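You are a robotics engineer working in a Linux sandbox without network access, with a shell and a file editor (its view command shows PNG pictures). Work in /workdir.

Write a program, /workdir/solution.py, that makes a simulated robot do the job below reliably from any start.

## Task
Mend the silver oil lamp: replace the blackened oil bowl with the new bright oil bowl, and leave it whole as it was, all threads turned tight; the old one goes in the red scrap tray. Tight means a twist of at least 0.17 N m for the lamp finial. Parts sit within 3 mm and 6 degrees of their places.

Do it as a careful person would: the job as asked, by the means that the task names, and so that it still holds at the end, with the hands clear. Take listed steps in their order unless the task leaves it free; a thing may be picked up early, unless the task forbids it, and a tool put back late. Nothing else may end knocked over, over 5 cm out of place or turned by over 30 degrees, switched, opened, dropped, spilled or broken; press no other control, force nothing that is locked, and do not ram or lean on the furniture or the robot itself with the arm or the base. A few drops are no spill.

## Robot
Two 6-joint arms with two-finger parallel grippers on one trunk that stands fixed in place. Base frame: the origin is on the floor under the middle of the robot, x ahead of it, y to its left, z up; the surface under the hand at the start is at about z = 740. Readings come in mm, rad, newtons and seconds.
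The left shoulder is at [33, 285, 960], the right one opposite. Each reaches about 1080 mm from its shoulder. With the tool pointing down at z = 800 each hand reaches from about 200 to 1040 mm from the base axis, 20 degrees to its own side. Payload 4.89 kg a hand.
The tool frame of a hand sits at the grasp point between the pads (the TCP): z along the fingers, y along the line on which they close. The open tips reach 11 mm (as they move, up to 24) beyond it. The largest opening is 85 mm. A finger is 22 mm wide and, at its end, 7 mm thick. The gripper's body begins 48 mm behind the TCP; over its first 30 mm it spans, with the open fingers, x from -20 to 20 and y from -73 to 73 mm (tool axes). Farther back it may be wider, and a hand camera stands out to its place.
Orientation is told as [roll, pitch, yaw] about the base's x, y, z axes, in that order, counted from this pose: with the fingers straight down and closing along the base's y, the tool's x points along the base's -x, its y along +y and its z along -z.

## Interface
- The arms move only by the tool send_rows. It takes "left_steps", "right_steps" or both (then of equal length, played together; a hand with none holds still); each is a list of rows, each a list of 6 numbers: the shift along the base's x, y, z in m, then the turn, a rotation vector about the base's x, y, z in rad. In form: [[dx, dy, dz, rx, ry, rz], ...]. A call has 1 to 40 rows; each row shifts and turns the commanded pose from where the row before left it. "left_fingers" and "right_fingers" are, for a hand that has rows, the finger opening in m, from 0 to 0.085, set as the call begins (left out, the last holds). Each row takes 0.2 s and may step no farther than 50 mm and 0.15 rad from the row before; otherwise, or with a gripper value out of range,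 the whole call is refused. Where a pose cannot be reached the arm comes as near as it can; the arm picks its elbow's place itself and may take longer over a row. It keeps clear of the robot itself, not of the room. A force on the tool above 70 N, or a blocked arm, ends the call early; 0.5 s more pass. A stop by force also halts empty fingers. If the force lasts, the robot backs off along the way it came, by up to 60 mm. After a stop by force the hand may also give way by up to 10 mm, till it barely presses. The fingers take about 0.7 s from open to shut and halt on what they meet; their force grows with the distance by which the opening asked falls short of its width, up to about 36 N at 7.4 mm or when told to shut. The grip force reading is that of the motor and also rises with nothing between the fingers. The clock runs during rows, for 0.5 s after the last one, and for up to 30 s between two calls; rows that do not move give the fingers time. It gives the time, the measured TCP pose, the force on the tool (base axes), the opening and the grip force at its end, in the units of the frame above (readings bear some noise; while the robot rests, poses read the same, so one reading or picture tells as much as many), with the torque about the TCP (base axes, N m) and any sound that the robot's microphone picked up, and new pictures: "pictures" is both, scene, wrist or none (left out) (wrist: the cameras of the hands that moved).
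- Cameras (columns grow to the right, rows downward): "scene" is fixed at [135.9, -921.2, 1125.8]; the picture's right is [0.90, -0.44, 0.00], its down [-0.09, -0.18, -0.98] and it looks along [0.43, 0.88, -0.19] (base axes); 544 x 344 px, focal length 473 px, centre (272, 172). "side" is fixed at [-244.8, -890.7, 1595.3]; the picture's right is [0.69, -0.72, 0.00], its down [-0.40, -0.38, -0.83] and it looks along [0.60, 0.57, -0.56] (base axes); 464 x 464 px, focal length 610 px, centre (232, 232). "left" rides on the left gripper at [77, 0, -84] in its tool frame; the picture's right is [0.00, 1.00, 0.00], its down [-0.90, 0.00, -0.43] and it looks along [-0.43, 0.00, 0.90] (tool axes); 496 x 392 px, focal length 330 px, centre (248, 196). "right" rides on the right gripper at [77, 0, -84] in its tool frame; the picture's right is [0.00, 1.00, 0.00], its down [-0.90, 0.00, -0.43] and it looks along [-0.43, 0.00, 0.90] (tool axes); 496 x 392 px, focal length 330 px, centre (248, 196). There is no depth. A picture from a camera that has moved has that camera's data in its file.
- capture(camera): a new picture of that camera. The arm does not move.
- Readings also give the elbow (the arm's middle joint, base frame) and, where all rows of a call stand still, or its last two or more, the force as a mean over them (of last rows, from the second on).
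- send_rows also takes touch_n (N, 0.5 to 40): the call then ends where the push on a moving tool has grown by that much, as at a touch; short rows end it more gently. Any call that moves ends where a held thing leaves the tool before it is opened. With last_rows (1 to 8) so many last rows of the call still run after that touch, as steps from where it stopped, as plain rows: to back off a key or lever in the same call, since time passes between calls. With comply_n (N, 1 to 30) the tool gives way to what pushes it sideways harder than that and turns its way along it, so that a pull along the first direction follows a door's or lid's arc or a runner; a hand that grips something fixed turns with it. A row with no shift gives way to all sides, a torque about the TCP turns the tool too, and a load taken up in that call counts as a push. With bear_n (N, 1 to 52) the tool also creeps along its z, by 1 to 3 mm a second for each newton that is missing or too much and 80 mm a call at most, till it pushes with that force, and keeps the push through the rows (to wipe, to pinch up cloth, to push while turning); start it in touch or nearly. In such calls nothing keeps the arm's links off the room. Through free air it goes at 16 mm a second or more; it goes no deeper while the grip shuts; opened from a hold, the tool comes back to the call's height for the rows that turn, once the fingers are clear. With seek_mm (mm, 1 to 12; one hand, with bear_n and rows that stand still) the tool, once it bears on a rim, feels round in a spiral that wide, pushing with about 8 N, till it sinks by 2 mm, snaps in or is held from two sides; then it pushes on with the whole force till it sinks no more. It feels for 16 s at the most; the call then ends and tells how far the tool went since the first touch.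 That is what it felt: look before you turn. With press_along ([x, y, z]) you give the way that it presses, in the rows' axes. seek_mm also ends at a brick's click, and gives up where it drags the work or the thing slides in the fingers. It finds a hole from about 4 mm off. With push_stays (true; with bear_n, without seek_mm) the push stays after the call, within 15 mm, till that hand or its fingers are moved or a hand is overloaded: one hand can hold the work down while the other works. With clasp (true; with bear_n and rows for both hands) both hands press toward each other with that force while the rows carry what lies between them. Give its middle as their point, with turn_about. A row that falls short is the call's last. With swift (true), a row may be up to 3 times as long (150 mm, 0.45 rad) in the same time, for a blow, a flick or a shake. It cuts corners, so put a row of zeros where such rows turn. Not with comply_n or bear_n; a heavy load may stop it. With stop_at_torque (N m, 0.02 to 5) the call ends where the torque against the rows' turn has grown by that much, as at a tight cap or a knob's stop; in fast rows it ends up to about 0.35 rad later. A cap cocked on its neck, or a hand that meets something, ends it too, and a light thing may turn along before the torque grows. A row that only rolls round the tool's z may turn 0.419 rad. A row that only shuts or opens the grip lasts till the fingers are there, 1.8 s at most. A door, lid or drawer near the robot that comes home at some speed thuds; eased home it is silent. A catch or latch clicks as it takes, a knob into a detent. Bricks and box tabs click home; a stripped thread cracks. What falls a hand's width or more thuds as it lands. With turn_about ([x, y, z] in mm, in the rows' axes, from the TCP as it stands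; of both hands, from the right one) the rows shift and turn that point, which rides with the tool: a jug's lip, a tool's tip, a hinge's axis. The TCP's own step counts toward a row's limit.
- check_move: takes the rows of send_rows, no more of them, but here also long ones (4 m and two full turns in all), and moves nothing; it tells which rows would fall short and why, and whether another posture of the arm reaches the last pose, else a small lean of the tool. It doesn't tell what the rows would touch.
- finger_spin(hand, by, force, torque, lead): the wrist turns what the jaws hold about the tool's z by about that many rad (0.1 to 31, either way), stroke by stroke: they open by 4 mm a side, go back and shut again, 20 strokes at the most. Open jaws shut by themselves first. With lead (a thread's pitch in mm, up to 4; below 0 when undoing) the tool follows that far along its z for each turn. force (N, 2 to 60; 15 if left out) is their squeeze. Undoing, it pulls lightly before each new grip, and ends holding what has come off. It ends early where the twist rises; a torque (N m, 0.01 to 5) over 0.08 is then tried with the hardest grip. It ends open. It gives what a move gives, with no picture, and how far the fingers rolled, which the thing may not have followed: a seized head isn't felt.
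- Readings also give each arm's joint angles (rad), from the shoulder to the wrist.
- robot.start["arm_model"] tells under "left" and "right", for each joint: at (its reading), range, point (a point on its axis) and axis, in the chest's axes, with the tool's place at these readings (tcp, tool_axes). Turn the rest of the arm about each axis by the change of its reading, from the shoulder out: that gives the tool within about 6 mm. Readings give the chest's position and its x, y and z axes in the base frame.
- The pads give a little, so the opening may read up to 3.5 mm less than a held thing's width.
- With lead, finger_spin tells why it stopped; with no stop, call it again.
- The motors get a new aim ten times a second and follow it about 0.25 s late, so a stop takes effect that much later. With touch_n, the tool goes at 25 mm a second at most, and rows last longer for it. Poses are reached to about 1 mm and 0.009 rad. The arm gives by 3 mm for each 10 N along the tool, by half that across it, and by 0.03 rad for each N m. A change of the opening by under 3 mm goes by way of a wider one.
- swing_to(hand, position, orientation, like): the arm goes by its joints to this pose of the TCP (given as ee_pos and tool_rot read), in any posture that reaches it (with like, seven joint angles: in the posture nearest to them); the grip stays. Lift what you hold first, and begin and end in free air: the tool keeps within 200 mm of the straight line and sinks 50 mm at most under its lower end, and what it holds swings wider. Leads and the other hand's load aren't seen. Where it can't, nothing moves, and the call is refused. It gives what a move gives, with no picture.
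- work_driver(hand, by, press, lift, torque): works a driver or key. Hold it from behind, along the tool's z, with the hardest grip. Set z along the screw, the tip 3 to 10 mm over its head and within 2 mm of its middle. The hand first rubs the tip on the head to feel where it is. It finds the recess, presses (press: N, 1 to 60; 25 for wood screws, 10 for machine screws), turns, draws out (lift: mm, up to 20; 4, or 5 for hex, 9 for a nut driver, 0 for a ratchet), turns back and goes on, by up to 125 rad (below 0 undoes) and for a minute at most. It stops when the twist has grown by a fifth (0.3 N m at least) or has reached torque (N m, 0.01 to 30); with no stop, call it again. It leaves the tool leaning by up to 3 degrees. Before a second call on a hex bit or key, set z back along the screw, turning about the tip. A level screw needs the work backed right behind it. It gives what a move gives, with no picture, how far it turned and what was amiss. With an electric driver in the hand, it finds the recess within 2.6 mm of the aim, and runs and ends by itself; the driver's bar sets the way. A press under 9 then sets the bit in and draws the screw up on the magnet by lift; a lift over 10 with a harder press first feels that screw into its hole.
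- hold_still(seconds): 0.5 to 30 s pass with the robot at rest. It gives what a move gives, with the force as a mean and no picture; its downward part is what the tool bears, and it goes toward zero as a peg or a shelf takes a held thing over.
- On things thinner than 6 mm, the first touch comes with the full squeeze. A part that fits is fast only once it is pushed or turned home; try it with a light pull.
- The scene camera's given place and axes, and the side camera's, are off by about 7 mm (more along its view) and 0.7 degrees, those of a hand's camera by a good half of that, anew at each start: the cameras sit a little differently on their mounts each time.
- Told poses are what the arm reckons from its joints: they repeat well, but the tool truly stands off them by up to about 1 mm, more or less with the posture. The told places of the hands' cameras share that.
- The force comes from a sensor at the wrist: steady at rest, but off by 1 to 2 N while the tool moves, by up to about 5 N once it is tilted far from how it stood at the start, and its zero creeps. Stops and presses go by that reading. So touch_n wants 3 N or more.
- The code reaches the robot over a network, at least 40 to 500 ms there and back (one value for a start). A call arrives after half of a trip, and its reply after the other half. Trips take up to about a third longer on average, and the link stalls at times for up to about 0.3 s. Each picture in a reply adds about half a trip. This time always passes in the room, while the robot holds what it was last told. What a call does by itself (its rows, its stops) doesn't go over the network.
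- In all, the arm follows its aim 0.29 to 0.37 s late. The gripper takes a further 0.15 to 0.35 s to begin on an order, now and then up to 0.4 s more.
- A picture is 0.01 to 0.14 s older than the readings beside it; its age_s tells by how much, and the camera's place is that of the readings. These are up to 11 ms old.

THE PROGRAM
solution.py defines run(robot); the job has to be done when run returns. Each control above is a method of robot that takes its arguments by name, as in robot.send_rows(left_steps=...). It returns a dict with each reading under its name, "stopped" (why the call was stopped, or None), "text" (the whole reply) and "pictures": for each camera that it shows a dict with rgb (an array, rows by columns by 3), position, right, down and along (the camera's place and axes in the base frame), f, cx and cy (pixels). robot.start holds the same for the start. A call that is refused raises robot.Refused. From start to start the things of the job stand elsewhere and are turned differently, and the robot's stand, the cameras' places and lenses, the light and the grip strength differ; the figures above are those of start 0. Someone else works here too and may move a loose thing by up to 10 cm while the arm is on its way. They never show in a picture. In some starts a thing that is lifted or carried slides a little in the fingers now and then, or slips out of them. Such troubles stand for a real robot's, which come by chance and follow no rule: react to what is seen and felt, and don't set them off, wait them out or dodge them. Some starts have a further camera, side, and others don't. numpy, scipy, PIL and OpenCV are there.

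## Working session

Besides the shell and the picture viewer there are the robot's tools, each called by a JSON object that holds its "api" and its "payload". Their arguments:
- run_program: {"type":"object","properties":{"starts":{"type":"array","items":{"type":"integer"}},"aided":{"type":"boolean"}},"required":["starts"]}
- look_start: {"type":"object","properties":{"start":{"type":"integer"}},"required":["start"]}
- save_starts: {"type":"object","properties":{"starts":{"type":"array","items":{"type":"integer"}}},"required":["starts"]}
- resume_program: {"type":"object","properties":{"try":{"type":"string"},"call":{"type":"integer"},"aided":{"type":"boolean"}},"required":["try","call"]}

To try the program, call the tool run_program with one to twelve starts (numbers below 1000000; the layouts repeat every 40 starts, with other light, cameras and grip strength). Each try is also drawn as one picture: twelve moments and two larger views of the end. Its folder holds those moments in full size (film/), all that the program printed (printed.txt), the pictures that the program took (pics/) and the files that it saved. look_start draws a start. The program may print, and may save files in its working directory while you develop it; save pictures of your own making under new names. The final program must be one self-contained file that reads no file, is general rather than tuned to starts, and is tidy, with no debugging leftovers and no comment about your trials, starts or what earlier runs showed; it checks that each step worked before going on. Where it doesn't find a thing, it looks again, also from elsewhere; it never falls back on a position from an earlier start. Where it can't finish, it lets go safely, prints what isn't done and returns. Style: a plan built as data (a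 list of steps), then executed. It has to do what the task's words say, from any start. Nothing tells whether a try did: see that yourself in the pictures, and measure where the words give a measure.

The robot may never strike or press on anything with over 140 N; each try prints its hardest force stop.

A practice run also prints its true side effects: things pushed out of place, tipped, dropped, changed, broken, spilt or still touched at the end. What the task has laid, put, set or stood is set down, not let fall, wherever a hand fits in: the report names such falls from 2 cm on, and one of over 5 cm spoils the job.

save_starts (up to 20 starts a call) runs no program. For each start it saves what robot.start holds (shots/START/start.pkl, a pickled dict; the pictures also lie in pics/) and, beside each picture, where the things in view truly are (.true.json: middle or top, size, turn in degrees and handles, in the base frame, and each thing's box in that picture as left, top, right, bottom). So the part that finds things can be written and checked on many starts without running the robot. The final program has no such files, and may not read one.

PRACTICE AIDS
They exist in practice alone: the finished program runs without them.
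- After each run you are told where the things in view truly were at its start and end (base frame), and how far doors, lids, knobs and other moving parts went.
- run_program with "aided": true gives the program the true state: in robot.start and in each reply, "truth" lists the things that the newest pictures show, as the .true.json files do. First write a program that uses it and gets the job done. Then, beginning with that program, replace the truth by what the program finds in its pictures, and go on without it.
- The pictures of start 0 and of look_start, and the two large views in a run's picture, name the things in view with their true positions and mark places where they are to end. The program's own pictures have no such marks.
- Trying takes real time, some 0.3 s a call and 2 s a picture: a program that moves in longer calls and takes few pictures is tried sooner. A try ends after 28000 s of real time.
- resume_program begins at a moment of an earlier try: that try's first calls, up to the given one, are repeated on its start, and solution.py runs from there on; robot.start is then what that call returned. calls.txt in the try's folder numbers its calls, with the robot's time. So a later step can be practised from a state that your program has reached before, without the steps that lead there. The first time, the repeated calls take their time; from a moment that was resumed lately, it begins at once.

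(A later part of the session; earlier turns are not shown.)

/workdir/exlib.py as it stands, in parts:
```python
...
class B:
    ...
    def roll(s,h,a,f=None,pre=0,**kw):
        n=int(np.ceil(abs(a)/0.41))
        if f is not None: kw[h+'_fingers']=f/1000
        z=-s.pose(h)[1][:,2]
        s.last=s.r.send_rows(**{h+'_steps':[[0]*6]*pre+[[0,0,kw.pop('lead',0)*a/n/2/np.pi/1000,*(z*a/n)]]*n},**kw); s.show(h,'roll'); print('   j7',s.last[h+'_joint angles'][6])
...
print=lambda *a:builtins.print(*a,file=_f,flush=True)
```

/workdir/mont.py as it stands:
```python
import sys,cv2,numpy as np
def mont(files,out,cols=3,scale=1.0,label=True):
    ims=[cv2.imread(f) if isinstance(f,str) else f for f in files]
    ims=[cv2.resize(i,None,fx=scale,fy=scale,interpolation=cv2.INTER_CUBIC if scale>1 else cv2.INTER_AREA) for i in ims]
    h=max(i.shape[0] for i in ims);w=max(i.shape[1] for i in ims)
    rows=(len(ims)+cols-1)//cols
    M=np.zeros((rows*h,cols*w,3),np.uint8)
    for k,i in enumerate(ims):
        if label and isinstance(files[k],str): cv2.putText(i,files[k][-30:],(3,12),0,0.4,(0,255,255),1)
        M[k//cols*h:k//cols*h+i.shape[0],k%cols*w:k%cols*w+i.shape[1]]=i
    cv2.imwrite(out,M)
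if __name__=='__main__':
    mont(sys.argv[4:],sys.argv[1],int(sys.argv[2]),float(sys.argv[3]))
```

View /workdir/v/a.png

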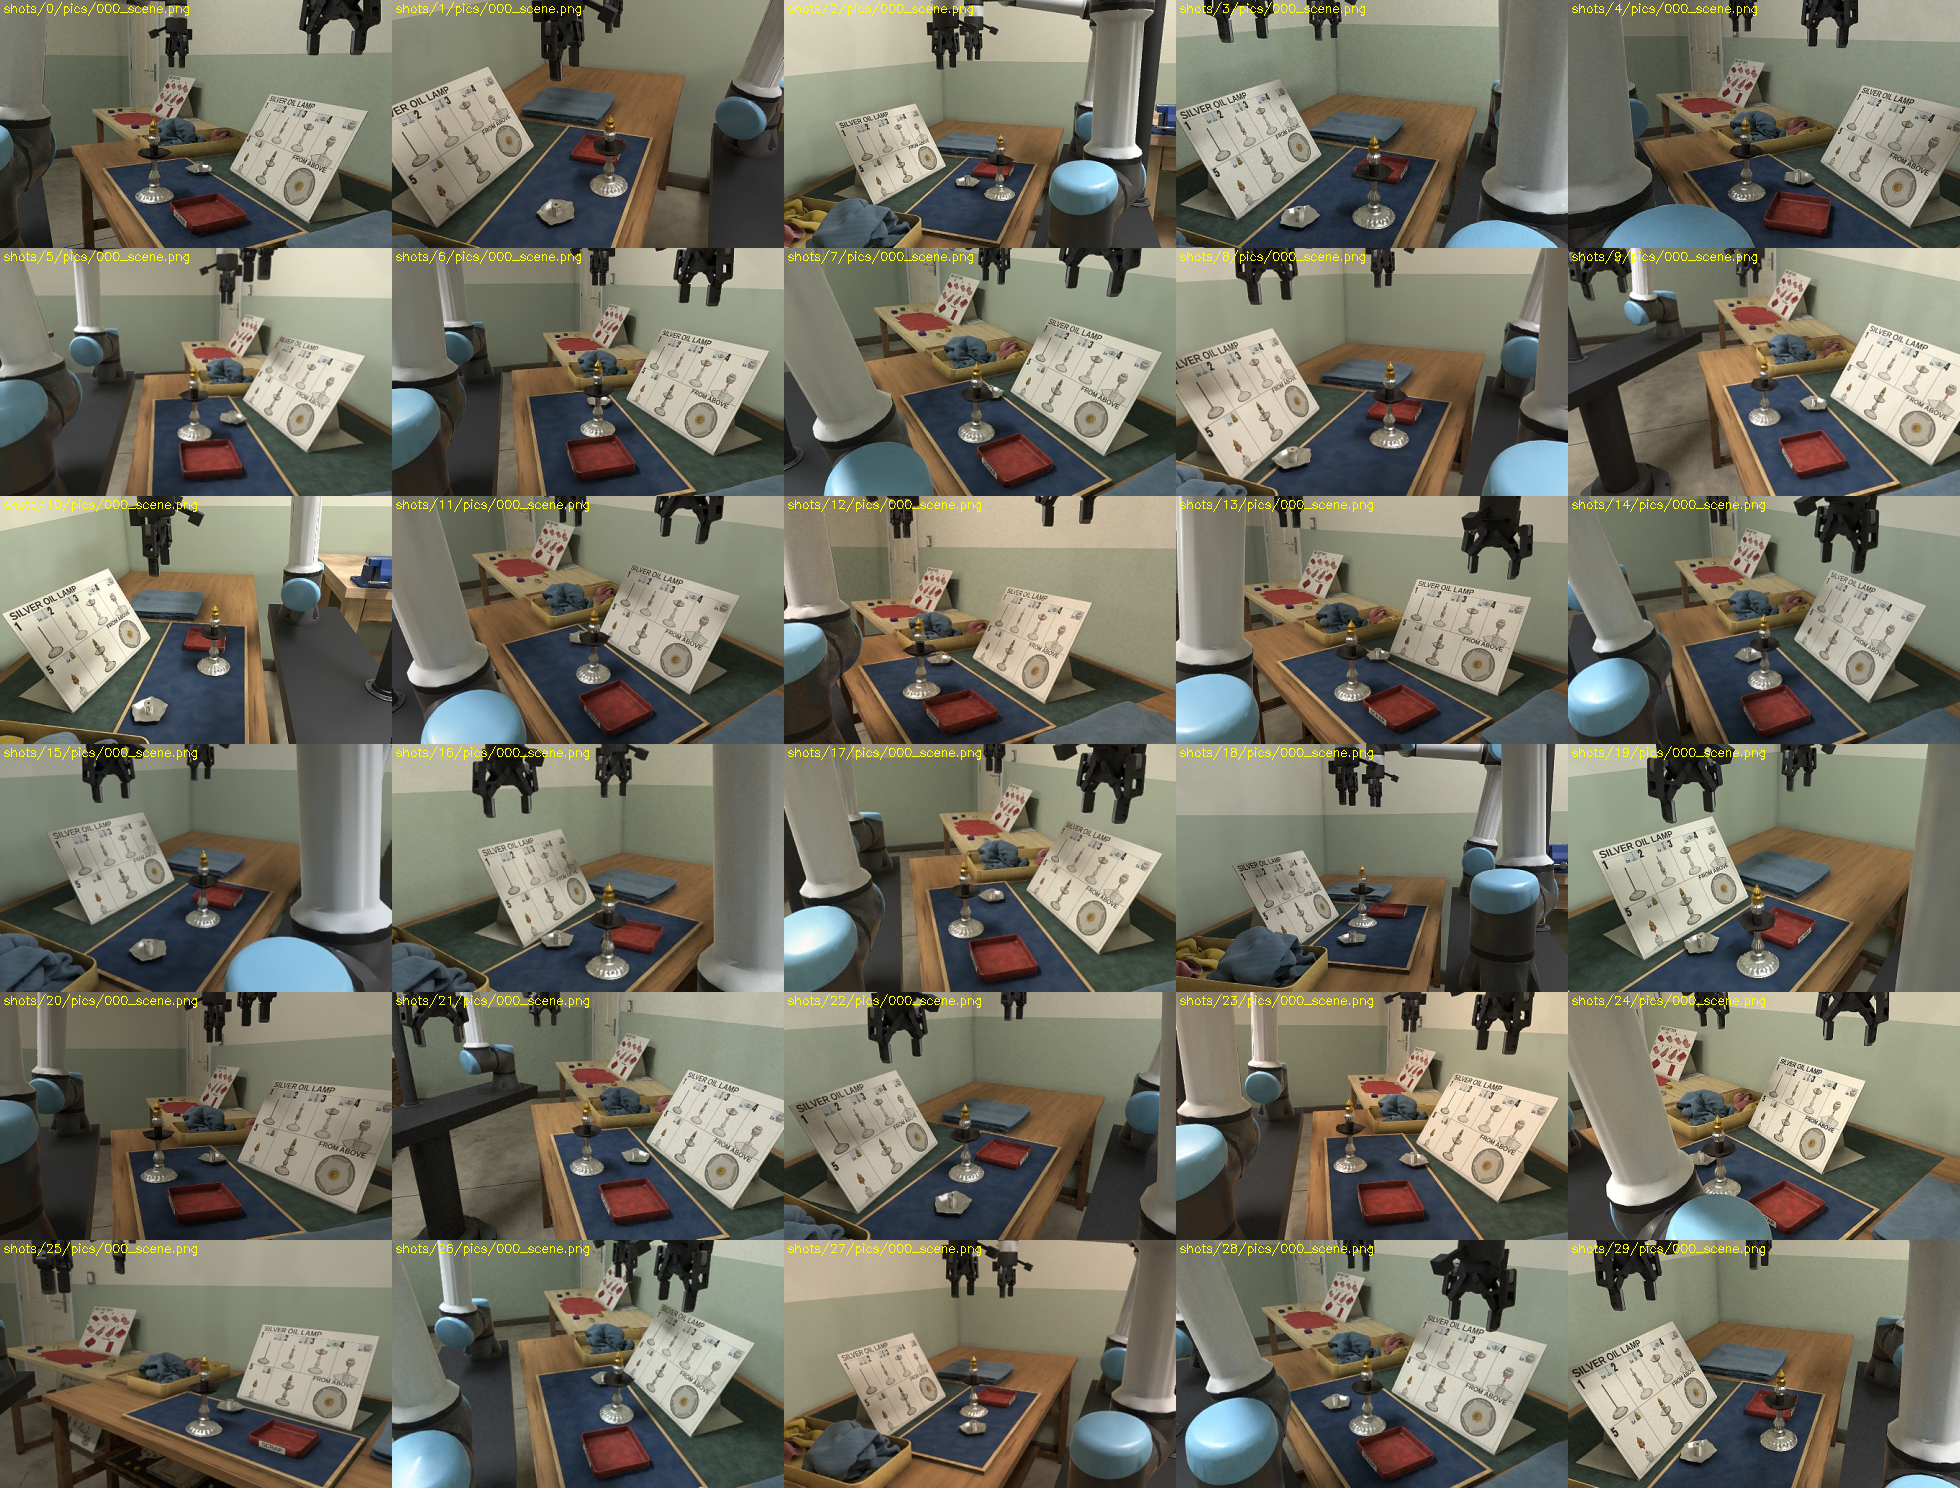

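View /workdir/v/b.png

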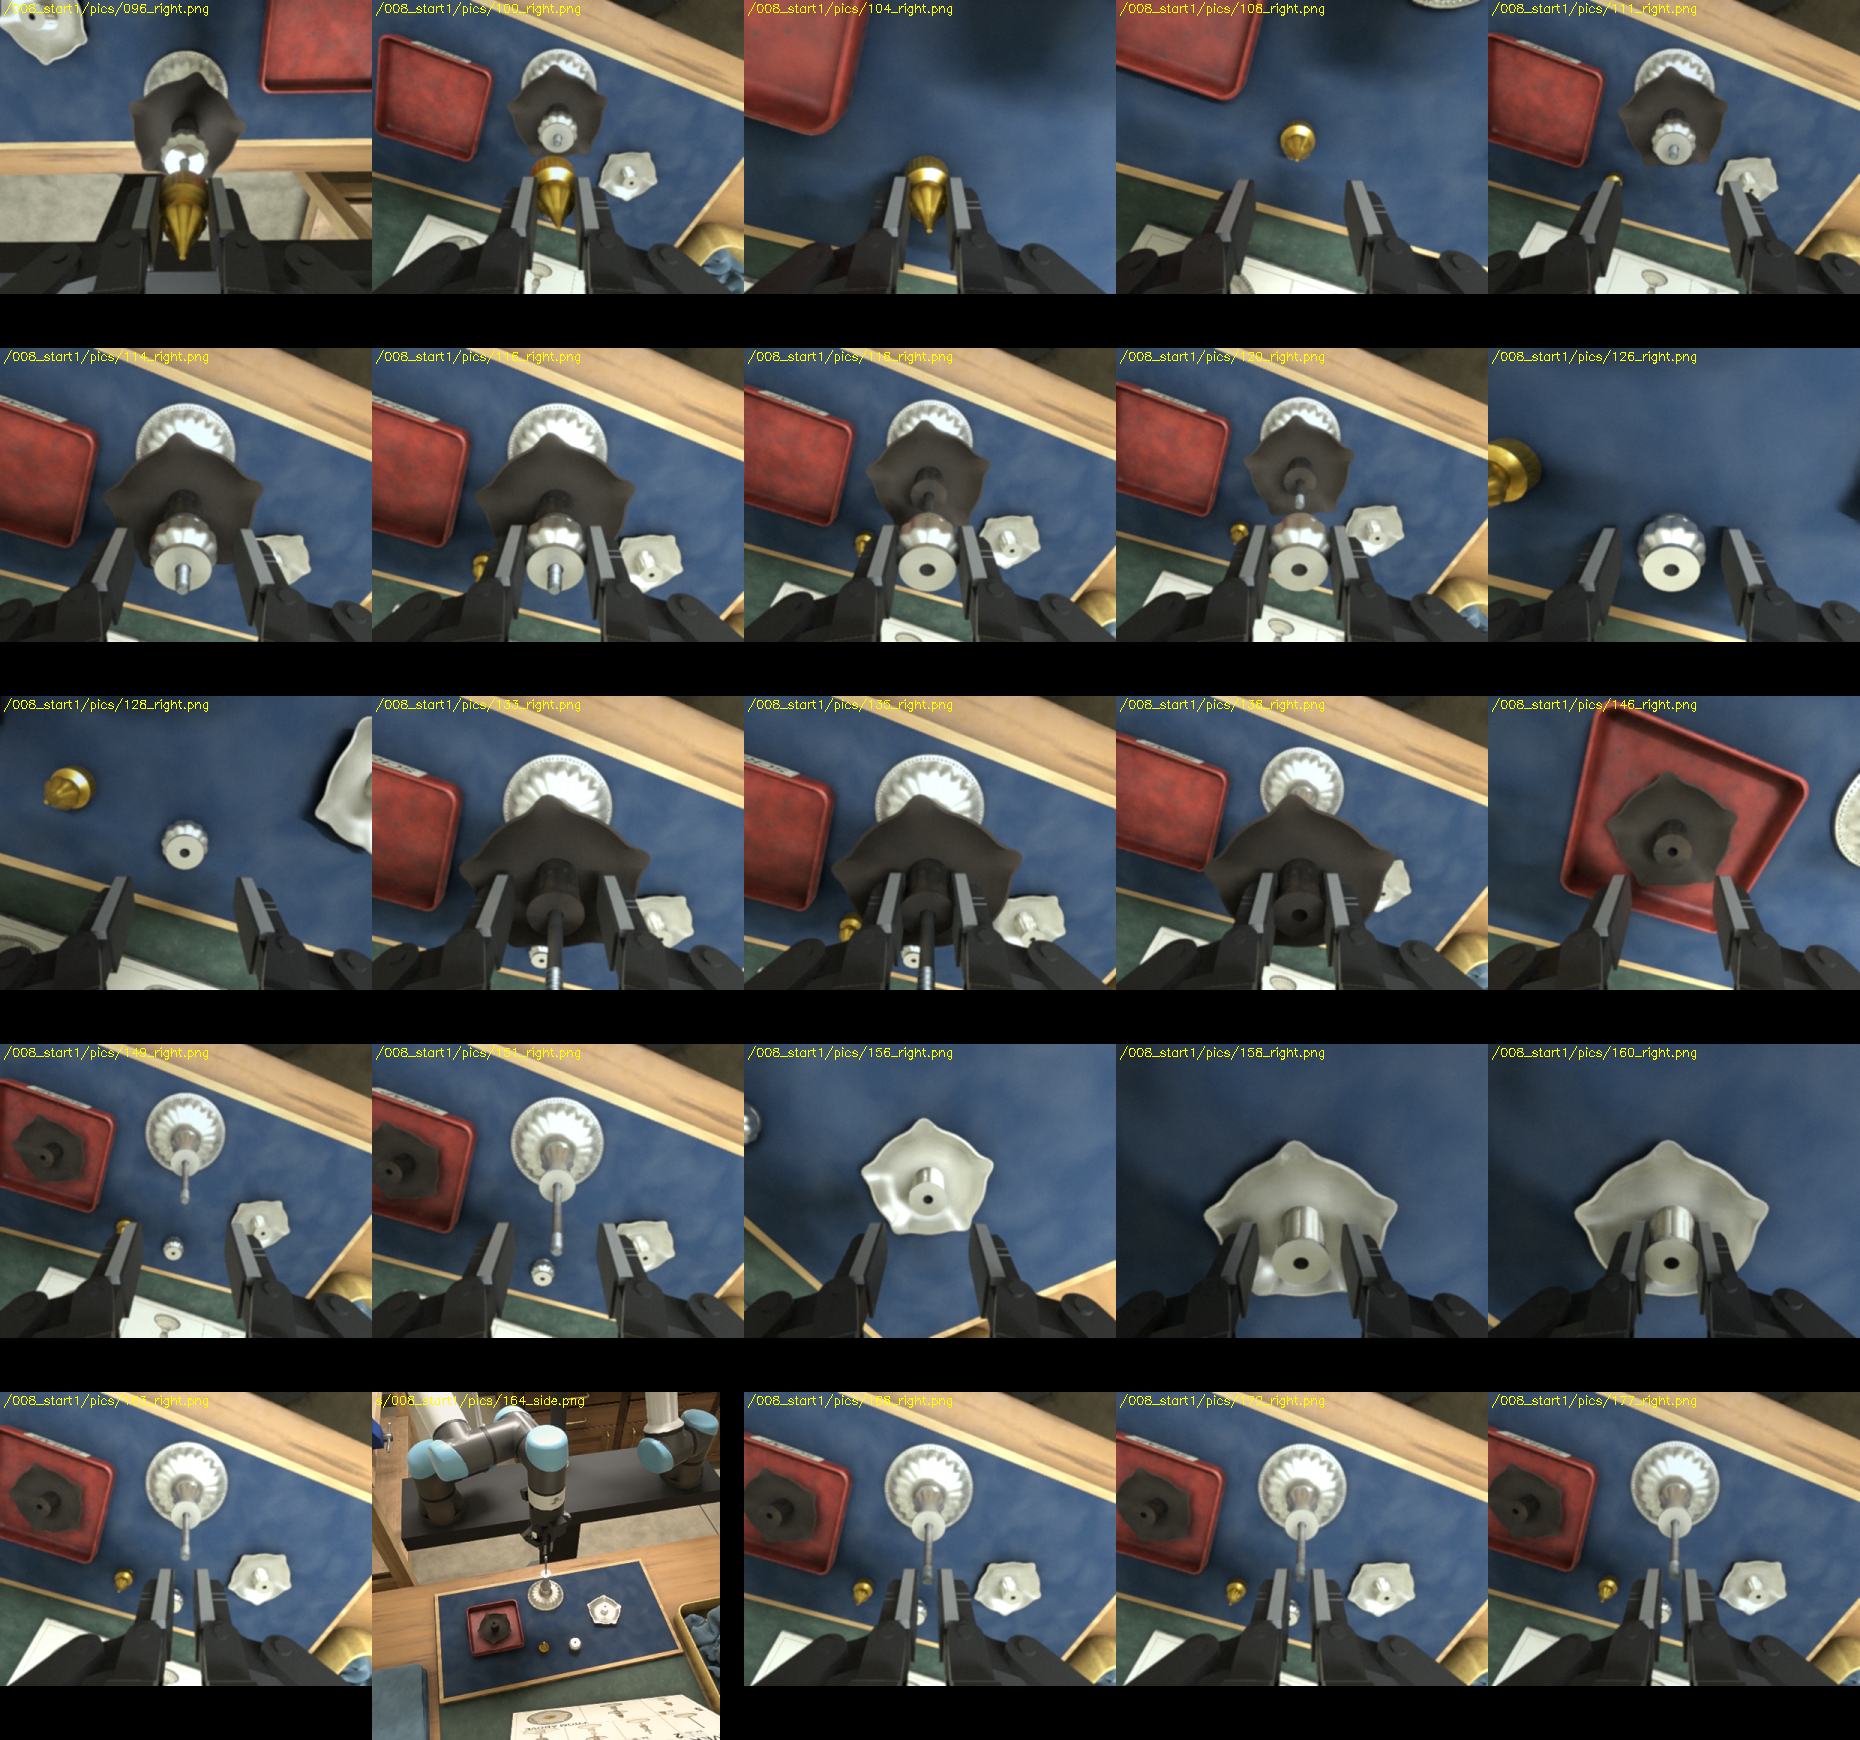

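```bash
mkdir -p /workdir/src && cd /workdir && cat > src/a_see.py <<'EOF'
"""Mend the silver oil lamp: swap its blackened oil bowl for the bright one.

Lengths are in mm, angles in rad, forces in N; places are in the base frame.
The place of a thing is the middle of its underside.
"""
import copy
from dataclasses import dataclass, field

import cv2
import numpy as np
from scipy import ndimage
from scipy.spatial.transform import Rotation

# ---------------------------------------------------------------- the things

BOARD_Z = 752.0                      # top of the work board
BOARD_HALF = np.array([152.0, 312.0])  # its blue face: across, along
UP = np.array([0.0, 0.0, 1.0])
TURN = 2 * np.pi


def turn(vector):
    """The rotation matrix of a rotation vector."""
    return cv2.Rodrigues(np.asarray(vector, float))[0]


def wrap(angle, period=TURN):
    return (angle + period / 2) % period - period / 2


def bearing(vector):
    return np.arctan2(vector[1], vector[0])


def apart(a, b):
    """The distance between two places as seen from above."""
    return np.linalg.norm(np.asarray(a)[..., :2] - np.asarray(b)[..., :2], axis=-1)


def ramp(value, zero, one):
    return np.clip((value - zero) / (one - zero), 0, 1)


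class Shape:
    """A solid made of level slices.

    profile: (height, radius) pairs; section: the factor on the radius by
    bearing; folds: how often the section repeats in a turn (0: it is round);
    bore: (height, radius) of the hole in its top.
    """

    def __init__(self, colour, profile, section=np.ones_like, folds=0, bore=None, count=120):
        self.colour, self.section, self.folds = colour, section, folds
        self.heights, self.radii = np.array(profile, float).T
        self.radius = self.radii.max()
        self.waist = self.heights[self.radii == self.radius].max()
        angles = np.arange(count) * TURN / count
        slices = [self._loop(angles, r * section(angles), z) for z, r in profile]
        self.plan = self._loop(angles, self.radius * section(angles), 0)[:, :2]
        holes = [self._loop(-angles[::3], bore[1], bore[0])] if bore else []
        self.points = np.vstack(slices + holes)
        self.tangents = np.vstack([np.roll(s, -1, 0) - np.roll(s, 1, 0) for s in slices + holes])
        self.on_bore = np.arange(len(self.points)) >= count * len(slices)

    @staticmethod
    def _loop(angles, radius, z):
        return np.stack([radius * np.cos(angles), radius * np.sin(angles), z + 0 * angles], 1)

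    def outline(self, eye):
        """Which points lie on the outline for an eye in the shape's own axes."""
        rays = self.points - eye
        cut = eye[:2] + ((self.heights - eye[2]) / rays[:, 2:])[..., None] * rays[:, None, :2]
        edge = self.radii * self.section(np.arctan2(cut[..., 1], cut[..., 0]))
        return (np.linalg.norm(cut, axis=2) > edge - 0.04).all(1) | self.on_bore


def five_spouts(angle):
    return 1 + 0.159 * np.exp(-(wrap(angle, TURN / 5) / 0.164) ** 2)


def oblong(length):
    return lambda angle: 1 / np.maximum(abs(np.cos(angle)), abs(np.sin(angle)) / length)


BOARD = Shape('navy', [(0, BOARD_HALF[0])], oblong(BOARD_HALF[1] / BOARD_HALF[0]), folds=2)
TRAY = Shape('red', [(0, 69), (25, 70)], oblong(1), folds=4)
FOOT = Shape('silver', [(5, 51.9)], count=180)
OLD_BOWL = Shape('black', [(14, 42.2)], five_spouts, folds=5, count=180)
NEW_BOWL = Shape('silver', [(14, 42.2)], five_spouts, folds=5, bore=(34, 3.4), count=180)
COLLAR = Shape('silver', [(0, 12), (9, 15.2), (12, 15.2), (16, 15.2), (19, 15.2), (28, 12)],
               bore=(28, 3.4))
FINIAL = Shape('gold', [(0.8, 12.4), (4, 12.4), (7, 12.4), (10, 12.4), (13, 12.4), (23, 9.7),
                        (25, 9.8), (27, 9.1), (30, 7.3), (33, 5.2), (36, 3.5), (39, 2.1)])


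@dataclass(eq=False)
class Thing:
    name: str
    shape: Shape
    place: np.ndarray = None
    axes: np.ndarray = field(default_factory=lambda: np.eye(3))

    @property
    def yaw(self):
        return bearing(self.axes[:, 0])

    def at(self, place, axes=None):
        """A copy that stands elsewhere."""
        other = copy.copy(self)
        other.place, other.axes = place, self.axes if axes is None else axes
        return other

    def points(self, which=slice(None)):
        return self.place + self.shape.points[which] @ self.axes.T


# -------------------------------------------------------------------- seeing

def colour_layers(rgb):
    """How well each pixel fits each colour, with the blue board as the reference."""
    soft = cv2.GaussianBlur(rgb, (0, 0), 0.8) + 2
    r, g, b = cv2.split(soft)
    board = (b > 1.17 * g) & (b > 1.35 * r) & (b > 35) & (b < 150)
    if board.sum() > 500:
        r, g, b = cv2.split(soft * np.float32([45, 62, 95]) / np.median(soft[board], axis=0))
    warm, yellow = r / g, g / b
    return {
        'navy': ramp(yellow, 0.78, 0.72) * ramp(warm, 0.95, 0.87) * ramp(g, 130, 105),
        'silver': ramp(r, 58, 80) * ramp(warm, 0.79, 0.85) * ramp(warm, 1.16, 1.09)
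        * ramp(yellow, 1.2, 1.12),
        'black': ramp(g, 95, 75) * ramp(warm, 0.84, 0.93) * ramp(warm, 1.4, 1.25)
        * ramp(yellow, 0.77, 0.86),
        'gold': ramp(yellow / np.maximum(warm, 1), 1.1, 1.25) * ramp(warm, 1.75, 1.55),
        'red': ramp(warm, 1.35, 1.5) * ramp(yellow, 1.35, 1.2),
    }


class View:
    """A picture with its camera. mount: the camera's error in place and turn, in its axes."""

    def __init__(self, picture, mount=np.zeros(6)):
        self.rgb = np.asarray(picture['rgb'], np.float32)
        self.layers = colour_layers(self.rgb)
        self.hidden = np.zeros(self.rgb.shape[:2], np.float32)
        self.focal, self.centre = picture['f'], np.array([picture['cx'], picture['cy']]) - 0.5
        self.told_eye = np.array(picture['position'], float)
        self.told_axes = np.column_stack([picture[k] for k in ('right', 'down', 'along')])
        self.set_mount(mount)

    def set_mount(self, mount):
        self.eye = self.told_eye + self.told_axes @ mount[:3]
        self.axes = self.told_axes @ turn(mount[3:])

    def project(self, points):
        local = (points - self.eye) @ self.axes
        return self.centre + self.focal * local[..., :2] / np.maximum(local[..., 2:], 1)

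    def cover(self, mask, points):
        """Mark in the mask what lies behind the hull of these points."""
        hull = cv2.convexHull(self.project(points).clip(-4000, 4000).astype(np.int32))
        cv2.fillConvexPoly(mask, hull, 1)
        cv2.polylines(mask, [hull], True, 1, 7)


def sample(image, pixels, outside=0):
    return cv2.remap(image, np.float32(pixels), None, cv2.INTER_LINEAR,
                     borderMode=cv2.BORDER_CONSTANT, borderValue=outside)


def level_grid(centre, z, span, cell):
    steps = np.arange(-span, span + cell, cell)
    x, y = np.meshgrid(centre[0] + steps, centre[1] + steps)
    return np.dstack([x, y, np.full_like(x, z)])


def scan(views, thing, centre, span, most=4):
    """The likeliest upright poses of a thing at the height of centre, by colour and size."""
    shape = thing.shape
    cell = np.clip(shape.radius / 16, 2, 8)
    grid = level_grid(centre, centre[2] + shape.waist, span, cell)
    own, against = np.zeros((2, *grid.shape[:2]), np.float32)
    for view in views:
        pixels, shown = view.project(grid), 1 - view.hidden
        other = 0.3 * (1 - view.layers['navy']) if shape is BOARD else view.layers['navy']
        own = np.maximum(own, sample(view.layers[shape.colour] * shown, pixels))
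        against = np.maximum(against, sample(other * shown, pixels))
    half = int(abs(shape.plan).max() * 1.42 / cell) + 8
    yaws = np.arange(0, TURN / shape.folds, 0.1) if shape.folds else [0.0]
    scores = []
    for yaw in yaws:
        inside = np.zeros((2 * half + 1,) * 2, np.float32)
        corners = shape.plan @ turn(yaw * UP)[:2, :2].T / cell + half
        cv2.fillPoly(inside, [np.round(corners).astype(np.int32)], 1)
        band = np.float32(abs(ndimage.distance_transform_edt(1 - inside) - 3) <= 2)
        scores.append(cv2.filter2D(own - against * (1 - own), -1, inside / inside.sum())
                      - cv2.filter2D(own, -1, band / band.sum()))
    best, best_yaw = np.max(scores, 0), np.argmax(scores, 0)
    found = []
    while len(found) < most and best.max() > 0.1:
        peak = np.unravel_index(best.argmax(), best.shape)
        found.append(thing.at(grid[peak] - shape.waist * UP, turn(yaws[best_yaw[peak]] * UP)))
        best[apart(grid, grid[peak]) < shape.radius] = 0
    return found


def match_edges(view, thing, covers, reach):
    """Seek the thing's edge up to reach mm across its expected outline.

    Gives the points that found one, the edges' pixels and normals, and how
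    many points should be in sight.
    """
    shape = thing.shape
    which = np.flatnonzero(shape.outline((view.eye - thing.place) @ thing.axes)
                           & (apart(shape.points, (0, 0)) > 3))
    hidden = view.hidden.copy()
    for other in covers:
        view.cover(hidden, other.points())
    which = which[sample(hidden, view.project(thing.points(which))[None], 1)[0] == 0]
    if len(which) < 8:
        return which[:0], np.zeros((0, 2)), np.zeros((0, 2)), 0
    pixels = view.project(thing.points(which))
    along = view.project(thing.points(which) + 0.01 * shape.tangents[which] @ thing.axes.T) - pixels
    normals = along[:, ::-1] * [-1, 1] / np.linalg.norm(along, axis=1)[:, None]
    limit = max(2.0, reach * view.focal / np.linalg.norm(thing.place - view.eye))
    steps = np.arange(-limit - 3, limit + 3.1, 0.125)
    lines = pixels[:, None] + steps[:, None] * normals[:, None]
    slope = np.linalg.norm(ndimage.gaussian_filter1d(sample(view.rgb, lines), 6, 1, order=1), axis=2)
    colour = ndimage.uniform_filter1d(sample(view.layers[shape.colour], lines), 16, 1)
    ends_here = np.roll(colour, 20, 1) - np.roll(colour, -20, 1)
    peaks = (slope >= np.roll(slope, 1, 1)) & (slope > np.roll(slope, -1, 1)) & (abs(steps) < limit)
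    merit = peaks * (ends_here > 0.25) * ends_here * np.sqrt(slope) * (sample(hidden, lines, 1) == 0)
    good = merit.max(1) > 0
    edges = lines[np.arange(len(lines)), merit.argmax(1)]
    return which[good], edges[good], normals[good], len(which)


STANDING = np.array([30, 30, 0, 0, 0, 0.5])          # how far off a pose may be: shift, turn
MOUNT_SPREAD = np.array([4, 4, 4, 0.008, 0.008, 0.008])


def fit(views, things, covers=(), spread=STANDING, frame=np.eye(3), mount=None,
        reaches=(6, 3, 1.5, 1)):
    """Move the things (listed from the lowest up) till their outlines fit the views.

    Given a mount, the views' camera mount is fitted along. Gives the fitted
    things, the share of each outline that was found, and the mount.
    """
    spreads = [spread * [1, 1, 1, 1, 1, t.shape.folds > 0] for t in things]
    spreads = np.array(spreads + [MOUNT_SPREAD * (mount is not None)])
    free = spreads > 0

    def posed(state):
        change = np.zeros(spreads.shape)
        change[free] = state * spreads[free]
        if mount is not None:
            for view in views:
                view.set_mount(change[-1])
        return [t.at(t.place + frame @ c[:3], turn(frame @ c[3:]) @ t.axes)
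                for t, c in zip(things, change)], change[-1]

    def misses(state):
        now = posed(state)[0]
        return np.concatenate([((view.project(now[i].points(which)) - edges) * normals).sum(1)
                               for i, view, which, edges, normals, _ in matches])

    state = np.zeros(free.sum())
    if mount is not None:
        state[-6:] = mount / MOUNT_SPREAD
    unit = np.eye(len(state))
    for reach in reaches:
        now = posed(state)[0]
        matches = [(i, view, *match_edges(view, thing, [*now[i + 1:], *covers], reach))
                   for i, thing in enumerate(now) for view in views]
        for _ in range(4):
            miss = misses(state)
            slopes = np.column_stack([misses(state + 1e-4 * u) - miss for u in unit]) / 1e-4
            weighted = slopes.T / (1 + (miss / (0.4 * reach)) ** 2)
            state -= np.linalg.solve(weighted @ slopes + unit, weighted @ miss + state)
    owner = np.concatenate([np.full(len(m[2]), m[0]) for m in matches])
    close = abs(misses(state)) < 1.0
    shares = [close[owner == i].sum() / max(40, sum(m[5] for m in matches if m[0] == i))
              for i in range(len(things))]
    fitted, mount = posed(state)
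    return fitted, shares, mount
EOF
cat > t_board.py <<'EOF'
import sys,pickle,json,glob,time
sys.path.insert(0,'src')
from a_see import *
from mont import mont
np.set_printoptions(suppress=True,linewidth=200,precision=1)
ims=[]
for s in range(30):
    d=pickle.load(open(f'shots/{s}/start.pkl','rb'))
    th={}
    for f in glob.glob(f'shots/{s}/pics/*.true.json'):
        for t in json.load(open(f))['things']: th[t['name']]=t
    V={c:View(p) for c,p in d['pictures'].items()}
    t0=time.time();out=[]
    for cs in (['scene'],['scene','left','right'],list(V)):
        b=scan([V[c] for c in cs],Thing('b',BOARD),np.array([650,0,752.]),750,1)
        out.append((b[0].place[:2],round(np.degrees(wrap(b[0].yaw,np.pi)))) if b else None)
    t=th.get('blue work board',{})
    print(s,*out,t.get('centre'),t.get('yaw'),round(time.time()-t0,2))
EOF
python3 t_board.py
```

```text
0 (array([ 484., -118.]), 0) (array([ 508., -110.]), 0) (array([508., -94.]), 0) None None 0.7
1 (array([ 508., -118.]), 0) (array([ 524., -142.]), 0) (array([ 516., -150.]), 0) [515.0, -150.0, 746.0] -90.0 0.63
2 (array([404., -62.]), 0) (array([412., -54.]), 0) (array([412., -38.]), 0) None None 0.53
3 (array([396., -14.]), 0) (array([404., -38.]), 0) (array([412., -46.]), 0) None None 0.54
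4 (array([412., -22.]), 0) (array([412.,  10.]), 0) (array([420.,  10.]), 0) [415.0, 0.0, 746.0] -90.0 0.57
5 (array([412., -78.]), 0) (array([420., -54.]), 0) (array([420., -54.]), 0) None None 0.63
6 (array([412., -70.]), 0) (array([420., -54.]), 0) (array([420., -54.]), 0) None None 0.63
7 (array([412., -54.]), 0) (array([412., -46.]), 0) (array([420., -54.]), 0) None None 0.63
8 (array([412., -86.]), 0) (array([420., -54.]), 0) (array([420., -54.]), 0) None None 0.6
9 (array([916.,  34.]), 46) (array([900.,  42.]), 46) (array([892.,  50.]), 46) None None 0.59
10 (array([404., -86.]), 0) (array([412., -94.]), 0) (array([ 420., -102.]), 0) [415.0, -100.0, 746.0] -90.0 0.57
11 (array([ 404., -110.]), 0) (array([412., -94.]), 0) (array([ 420., -102.]), 0) None None 0.6
12 (array([ 404., -150.]), 0) (array([ 412., -150.]), 0) (array([ 412., -150.]), 0) None None 0.59
13 (array([ 492., -134.]), 0) (array([ 508., -110.]), 0) (array([ 508., -102.]), 0) None None 0.58
14 (array([ 404., -166.]), 0) (array([ 412., -142.]), 0) (array([ 412., -150.]), 0) None None 0.58
15 (array([412., -70.]), 0) (array([412., -62.]), 0) (array([420., -54.]), 0) [415.0, -50.0, 746.0] -90.0 0.63
16 (array([452., -86.]), 0) (array([452., -94.]), 0) (array([468., -94.]), 0) [465.0, -100.0, 746.0] -90.0 0.66
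17 (array([404., -78.]), 0) (array([420., -54.]), 0) (array([420., -54.]), 0) None None 0.64
18 (array([388., -46.]), 0) (array([412., -46.]), 0) (array([412., -46.]), 0) None None 0.57
19 (array([452., -54.]), 0) (array([460., -54.]), 0) (array([460., -54.]), 0) [465.0, -50.0, 746.0] -90.0 0.55
20 (array([412., -54.]), 0) (array([420., -46.]), 0) (array([420., -46.]), 0) None None 0.6
21 (array([892.,  26.]), 46) (array([892.,  42.]), 46) (array([900.,  42.]), 46) None None 0.61
22 (array([452., -46.]), 0) (array([460., -46.]), 0) (array([468., -46.]), 0) [465.0, -50.0, 746.0] -90.0 0.58
23 (array([404., -70.]), 0) (array([420., -62.]), 0) (array([404., -54.]), 0) None None 0.59
24 (array([412., -46.]), 0) (array([412., -46.]), 0) (array([420., -54.]), 0) None None 0.65
25 (array([900.,  66.]), 46) (array([892.,  50.]), 46) (array([892.,  50.]), 46) None None 0.63
26 (array([420., -78.]), 0) (array([420., -54.]), 0) (array([420., -62.]), 0) [415.0, -50.0, 746.0] -90.0 0.55
27 (array([ 524., -110.]), 0) (array([516., -94.]), 0) (array([516., -94.]), 0) None None 0.54
28 (array([ 404., -174.]), 0) (array([ 412., -150.]), 0) (array([ 412., -150.]), 0) None None 0.6
29 (array([412.,  18.]), 0) (array([412.,  10.]), 0) (array([420.,  10.]), 0) None None 0.59
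```

```bash
cd /workdir && cat > tl.py <<'EOF'
import sys,pickle,json,glob,time,itertools
sys.path.insert(0,'src')
from a_see import *
from mont import mont
np.set_printoptions(suppress=True,linewidth=200,precision=1)
R0=np.diag([-1.,1,-1])
SH={'lamp foot':FOOT,'bright oil bowl':NEW_BOWL,'blackened oil bowl':OLD_BOWL,'fluted lamp collar':COLLAR,'lamp finial':FINIAL,'scrap tray':TRAY}
def hview(p,o,h,mount=np.zeros(6)):
    v=View(p,mount);tcp=np.array(o[h+'_ee_pos']);R=Rotation.from_euler('xyz',o[h+'_tool_rot']).as_matrix()@R0;w=o[h+'_gripper_width']/2
    for s in (-1,1):
        for box in (((-12,12),(w,w+9),(-25,23)),((-19,19),(w+2,w+36),(-50,-14))):
            v.cover(v.hidden,tcp+np.array(list(itertools.product(*box)))*[1,s,1]@R.T)
    return v
def tt(t):
    if 'top' in t: return Thing(t['name'],TRAY,np.array(t['top'])-[0,0,4],turn(np.radians(t['yaw'])*UP))
    return Thing(t['name'],SH[t['name']],np.array([*t['centre'][:2],t['foot_top_z'][0]]),turn(np.radians(t['yaw']-90)*UP))
def draw(v,things,covers=(),k=2):
    im=cv2.resize(v.rgb[...,::-1].astype(np.uint8),None,fx=k,fy=k,interpolation=cv2.INTER_CUBIC)
    cs,_=cv2.findContours(cv2.resize(v.hidden,None,fx=k,fy=k).astype(np.uint8),cv2.RETR_LIST,cv2.CHAIN_APPROX_SIMPLE);cv2.drawContours(im,cs,-1,(255,0,255),1)
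    for t in things:
        for p in v.project(t.points(t.shape.outline((v.eye-t.place)@t.axes))): cv2.circle(im,tuple(((p+.5)*k).astype(int)),0,(0,0,255),-1)
        w,e,n,c=match_edges(v,t,[c for c in covers if c.place[2]>t.place[2]+5 and c.name!=t.name],1)
        for p in e: cv2.circle(im,tuple(((p+.5)*k).astype(int)),1,(0,255,0),-1)
    return im
def layers(v):
    C=dict(navy=(120,0,0),silver=(255,255,255),black=(90,90,90),gold=(0,200,255),red=(0,0,255))
    return np.clip(sum(v.layers[k][...,None]*np.array(c) for k,c in C.items()),0,255).astype(np.uint8)
EOF
cat > t_parts.py <<'EOF'
from tl import *
S=pickle.load(open(sys.argv[1]+'/shots.pkl','rb'))
T={};ims=[];ls=[]
for k,(c,o,last) in enumerate(S):
    for t in o.get('truth',[]):
        if t['name'] in SH: T[t['name']]=tt(t)
    if c not in('left','right'): continue
    v=hview(o['pictures'][c],last,c);fs=[];out=[];t0=time.time()
    for n,t in T.items():
        p=v.project(t.place)
        if not(0<p[0]<496 and 0<p[1]<300): continue
        cov=[c for c in T.values() if c.place[2]>t.place[2]+5]
        cand=scan([v],t,t.place+[13,-21,0],130,3)
        r=[fit([v],[q],cov) for q in cand]
        if not r: out.append(n[:8]+' none');continue
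        b=max(r,key=lambda x:x[1][0]);f=b[0][0];fs.append(f)
        out.append('%s %s y%.0f %s'%(n[:8],(f.place-t.place)[:2],np.degrees(wrap(f.yaw-t.yaw,TURN/t.shape.folds)) if t.shape.folds else 0,[int(x[1][0]*100) for x in r]))
    print(k,' | '.join(out),round(time.time()-t0,1))
    ims.append(draw(v,fs,fs));ls.append(layers(v))
pickle.dump((ims,ls),open('/tmp/ims.pkl','wb'))
mont([ims[i] for i in (1,3,8,10,12,19) if i<len(ims)],'v/a.png',2);mont(ls[:25],'v/b.png',5,0.7)
EOF
python3 t_parts.py runs/008_start1
```

```text
0 lamp foo [-2.5 -0.4] y0 [0, 100] | bright o [0.8 2. ] y-1 [71, 0, 0] | fluted l [0.7 0.2] y0 [35, 6, 15] | lamp fin [ 1.9 -2. ] y0 [18, 20, 52] | blackene [-0.4 -0.7] y-1 [91, 1, 1] | scrap tr [-0.  -3.2] y-0 [56, 29] 0.3
1 lamp fin [ 0.6 -0.5] y0 [13, 57, 0] 0.1
2 lamp fin [-0.6  0.6] y0 [55, 9, 7] 0.1
3 lamp foo [-2.6  0. ] y0 [0, 100] | bright o [0.2 2.1] y-1 [0, 71, 19] | fluted l [0.5 0.6] y0 [37, 31, 3] | lamp fin [  84.9 -104.7] y0 [18, 3, 6] | blackene [-0.5 -0.4] y-1 [84, 1, 0] | scrap tr [-0.1 -1.6] y0 [55, 26] 0.3
4 lamp foo [-2.2 -0.1] y0 [0, 84, 0] | bright o [  47.4 -106.5] y-4 [44, 0, 9] | fluted l [2.  1.4] y0 [30, 11, 8] | lamp fin none | blackene [-0.7 -0.3] y-0 [71, 1, 0] | scrap tr [ 1.  -1.8] y0 [63] 0.3
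5 lamp foo [-2.2 -0.1] y0 [0, 86, 0] | bright o [  47.2 -106.2] y-4 [56, 9, 0] | fluted l [2.4 1.2] y0 [34, 6, 11] | lamp fin none | blackene [-0.6 -0.4] y-0 [66, 1, 0] | scrap tr [ 0.7 -1.9] y0 [63] 0.3
6 lamp foo [-2.4 -0.2] y0 [0, 95, 0] | bright o [0.4 1.9] y-0 [68, 0, 64] | fluted l [3.  0.9] y0 [30, 6, 25] | lamp fin [ 0.7 -2. ] y0 [64, 64, 54] | blackene [-0.5 -0.6] y-1 [80, 1] | scrap tr [ 0.3 -1.8] y0 [68, 20] 0.3
7 lamp foo [-2.4 -0.1] y0 [0, 98] | bright o [0.5 2.3] y-1 [74, 0, 62] | fluted l [3.4 1.2] y0 [2, 30, 26] | lamp fin [ 0.4 -0.1] y0 [59, 64, 59] | blackene [-0.4 -0.5] y-1 [84, 0, 0] | scrap tr [ 0.3 -1.8] y0 [61, 27] 0.3
8 fluted l [3.2 1.2] y0 [33] | lamp fin [ 0.  -2.2] y0 [58, 58, 0] 0.1
9 fluted l [1.8 0.1] y0 [48, 9, 2] | lamp fin [-1.3 -1.9] y0 [49, 11, 0] 0.1
10 lamp foo [-2.3 -0.1] y0 [74, 2] | bright o [-116.7 -151.8] y-18 [8] | lamp fin none | blackene [-0.7 -0.2] y-0 [53] | scrap tr [ 1.  -2.2] y0 [58, 37] 0.2
11 lamp foo [-2.3 -0.1] y0 [72, 2] | bright o [-118.1 -152. ] y-19 [7] | lamp fin none | blackene [-0.6 -0.3] y-1 [52] | scrap tr [ 1.3 -2.2] y0 [61] 0.2
12 lamp foo [-2.6 -0.1] y0 [84] | bright o [0.7 2.4] y-1 [10, 76] | fluted l [145.3  70.8] y0 [3, 5, 3] | lamp fin [  64.5 -117.1] y0 [1] | blackene [-0.8 -0.5] y-0 [52, 0] | scrap tr [ 0.2 -1.7] y1 [70, 25] 0.3
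13 blackene [-0.2 -0.2] y-0 [48, 5, 3] | scrap tr [-1.5 -1. ] y-0 [61] 0.1
14 lamp foo [-2.4  0.1] y0 [61] | bright o [0.5 2.2] y-1 [78, 19] | fluted l [ 3.  -0.8] y0 [56, 2, 1] | lamp fin [  72.8 -115.8] y0 [1, 5, 2] | blackene [-0.7 -1.8] y-0 [82, 7, 9] | scrap tr [ 0. -2.] y0 [65, 29] 0.3
15 lamp foo [-2.2  0.2] y0 [49, 12] | bright o [0.6 2.2] y-1 [10, 100, 6] | fluted l [ 3.7 -0.5] y0 [68, 2, 19] | lamp fin none | blackene [ 0.1 -2.2] y0 [89, 2, 6] | scrap tr [ 0.8 -1.7] y0 [59] 0.3
16 bright o [1.  1.1] y-4 [38] | fluted l [-63.   84.9] y0 [12, 8, 10] 0.1
17 bright o [2.2 2.5] y-6 [37] 0.1
18 bright o [2.6 1.9] y-6 [40] 0.1
19 lamp foo [-2.6 -0. ] y0 [56, 11] | bright o [0.3 1.6] y-0 [56, 16, 8] | fluted l [-63.6  84.8] y0 [9, 20, 9] | lamp fin [ 0.2 -1.3] y0 [66, 73, 3] | blackene [-0.9 -2.1] y-0 [82, 9, 6] | scrap tr [-0.  -1.9] y0 [67, 26] 0.3
21 lamp foo [-2.5  0. ] y0 [50, 11] | bright o [0.5 1.6] y-0 [83, 10, 7] | fluted l [-74.1  83.2] y0 [4, 21, 4] | lamp fin [ 0.3 -1.8] y0 [78, 79] | blackene [-0.4 -2.2] y-0 [85, 5, 5] | scrap tr [ 0.4 -2.1] y1 [67] 0.3
22 lamp foo [-2.4  0.2] y0 [50, 11] | bright o [0.6 2. ] y-0 [70, 10, 6] | fluted l [-74.8  83.3] y0 [5, 22, 6] | lamp fin [ 0.8 -1.7] y0 [76, 76] | blackene [-0.4 -2.1] y-0 [85, 5, 15] | scrap tr [ 0.6 -1.7] y0 [60] 0.3
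23 lamp foo [-2.2 -0.2] y0 [52] | bright o [0.6 1.6] y-0 [65, 9, 10] | fluted l [-73.4  83.2] y0 [13, 19, 4] | lamp fin [ 0.7 -1.1] y0 [66, 41] | blackene [-0.5 -2.3] y-0 [80, 14, 6] | scrap tr [ 0.5 -1.9] y0 [65] 0.3
24 lamp foo [-2.2 -0. ] y0 [52] | bright o [0.7 1.6] y-0 [85, 12, 7] | fluted l [-94.7  84.3] y0 [10, 21, 22] | lamp fin [ 1.1 -1.6] y0 [87, 87] | blackene [ 0.1 -2.3] y-0 [88, 5, 11] | scrap tr [ 1.1 -2. ] y0 [67] 0.3
25 lamp foo [-2.4  0.2] y0 [52] | bright o [0.7 1.3] y-0 [70, 10, 11] | fluted l [-72.6  83.5] y0 [5, 18, 1] | lamp fin [ 0.4 -0.6] y0 [58, 44] | blackene [-0.8 -2. ] y-0 [80, 5, 4] | scrap tr [ 0.4 -1.7] y0 [64] 0.3
26 lamp foo [ 0.1 -0.8] y0 [35] | blackene [ 0.3 -0.2] y6 [37, 17, 4] | scrap tr [ 1.5 -2.4] y0 [57] 0.1
```

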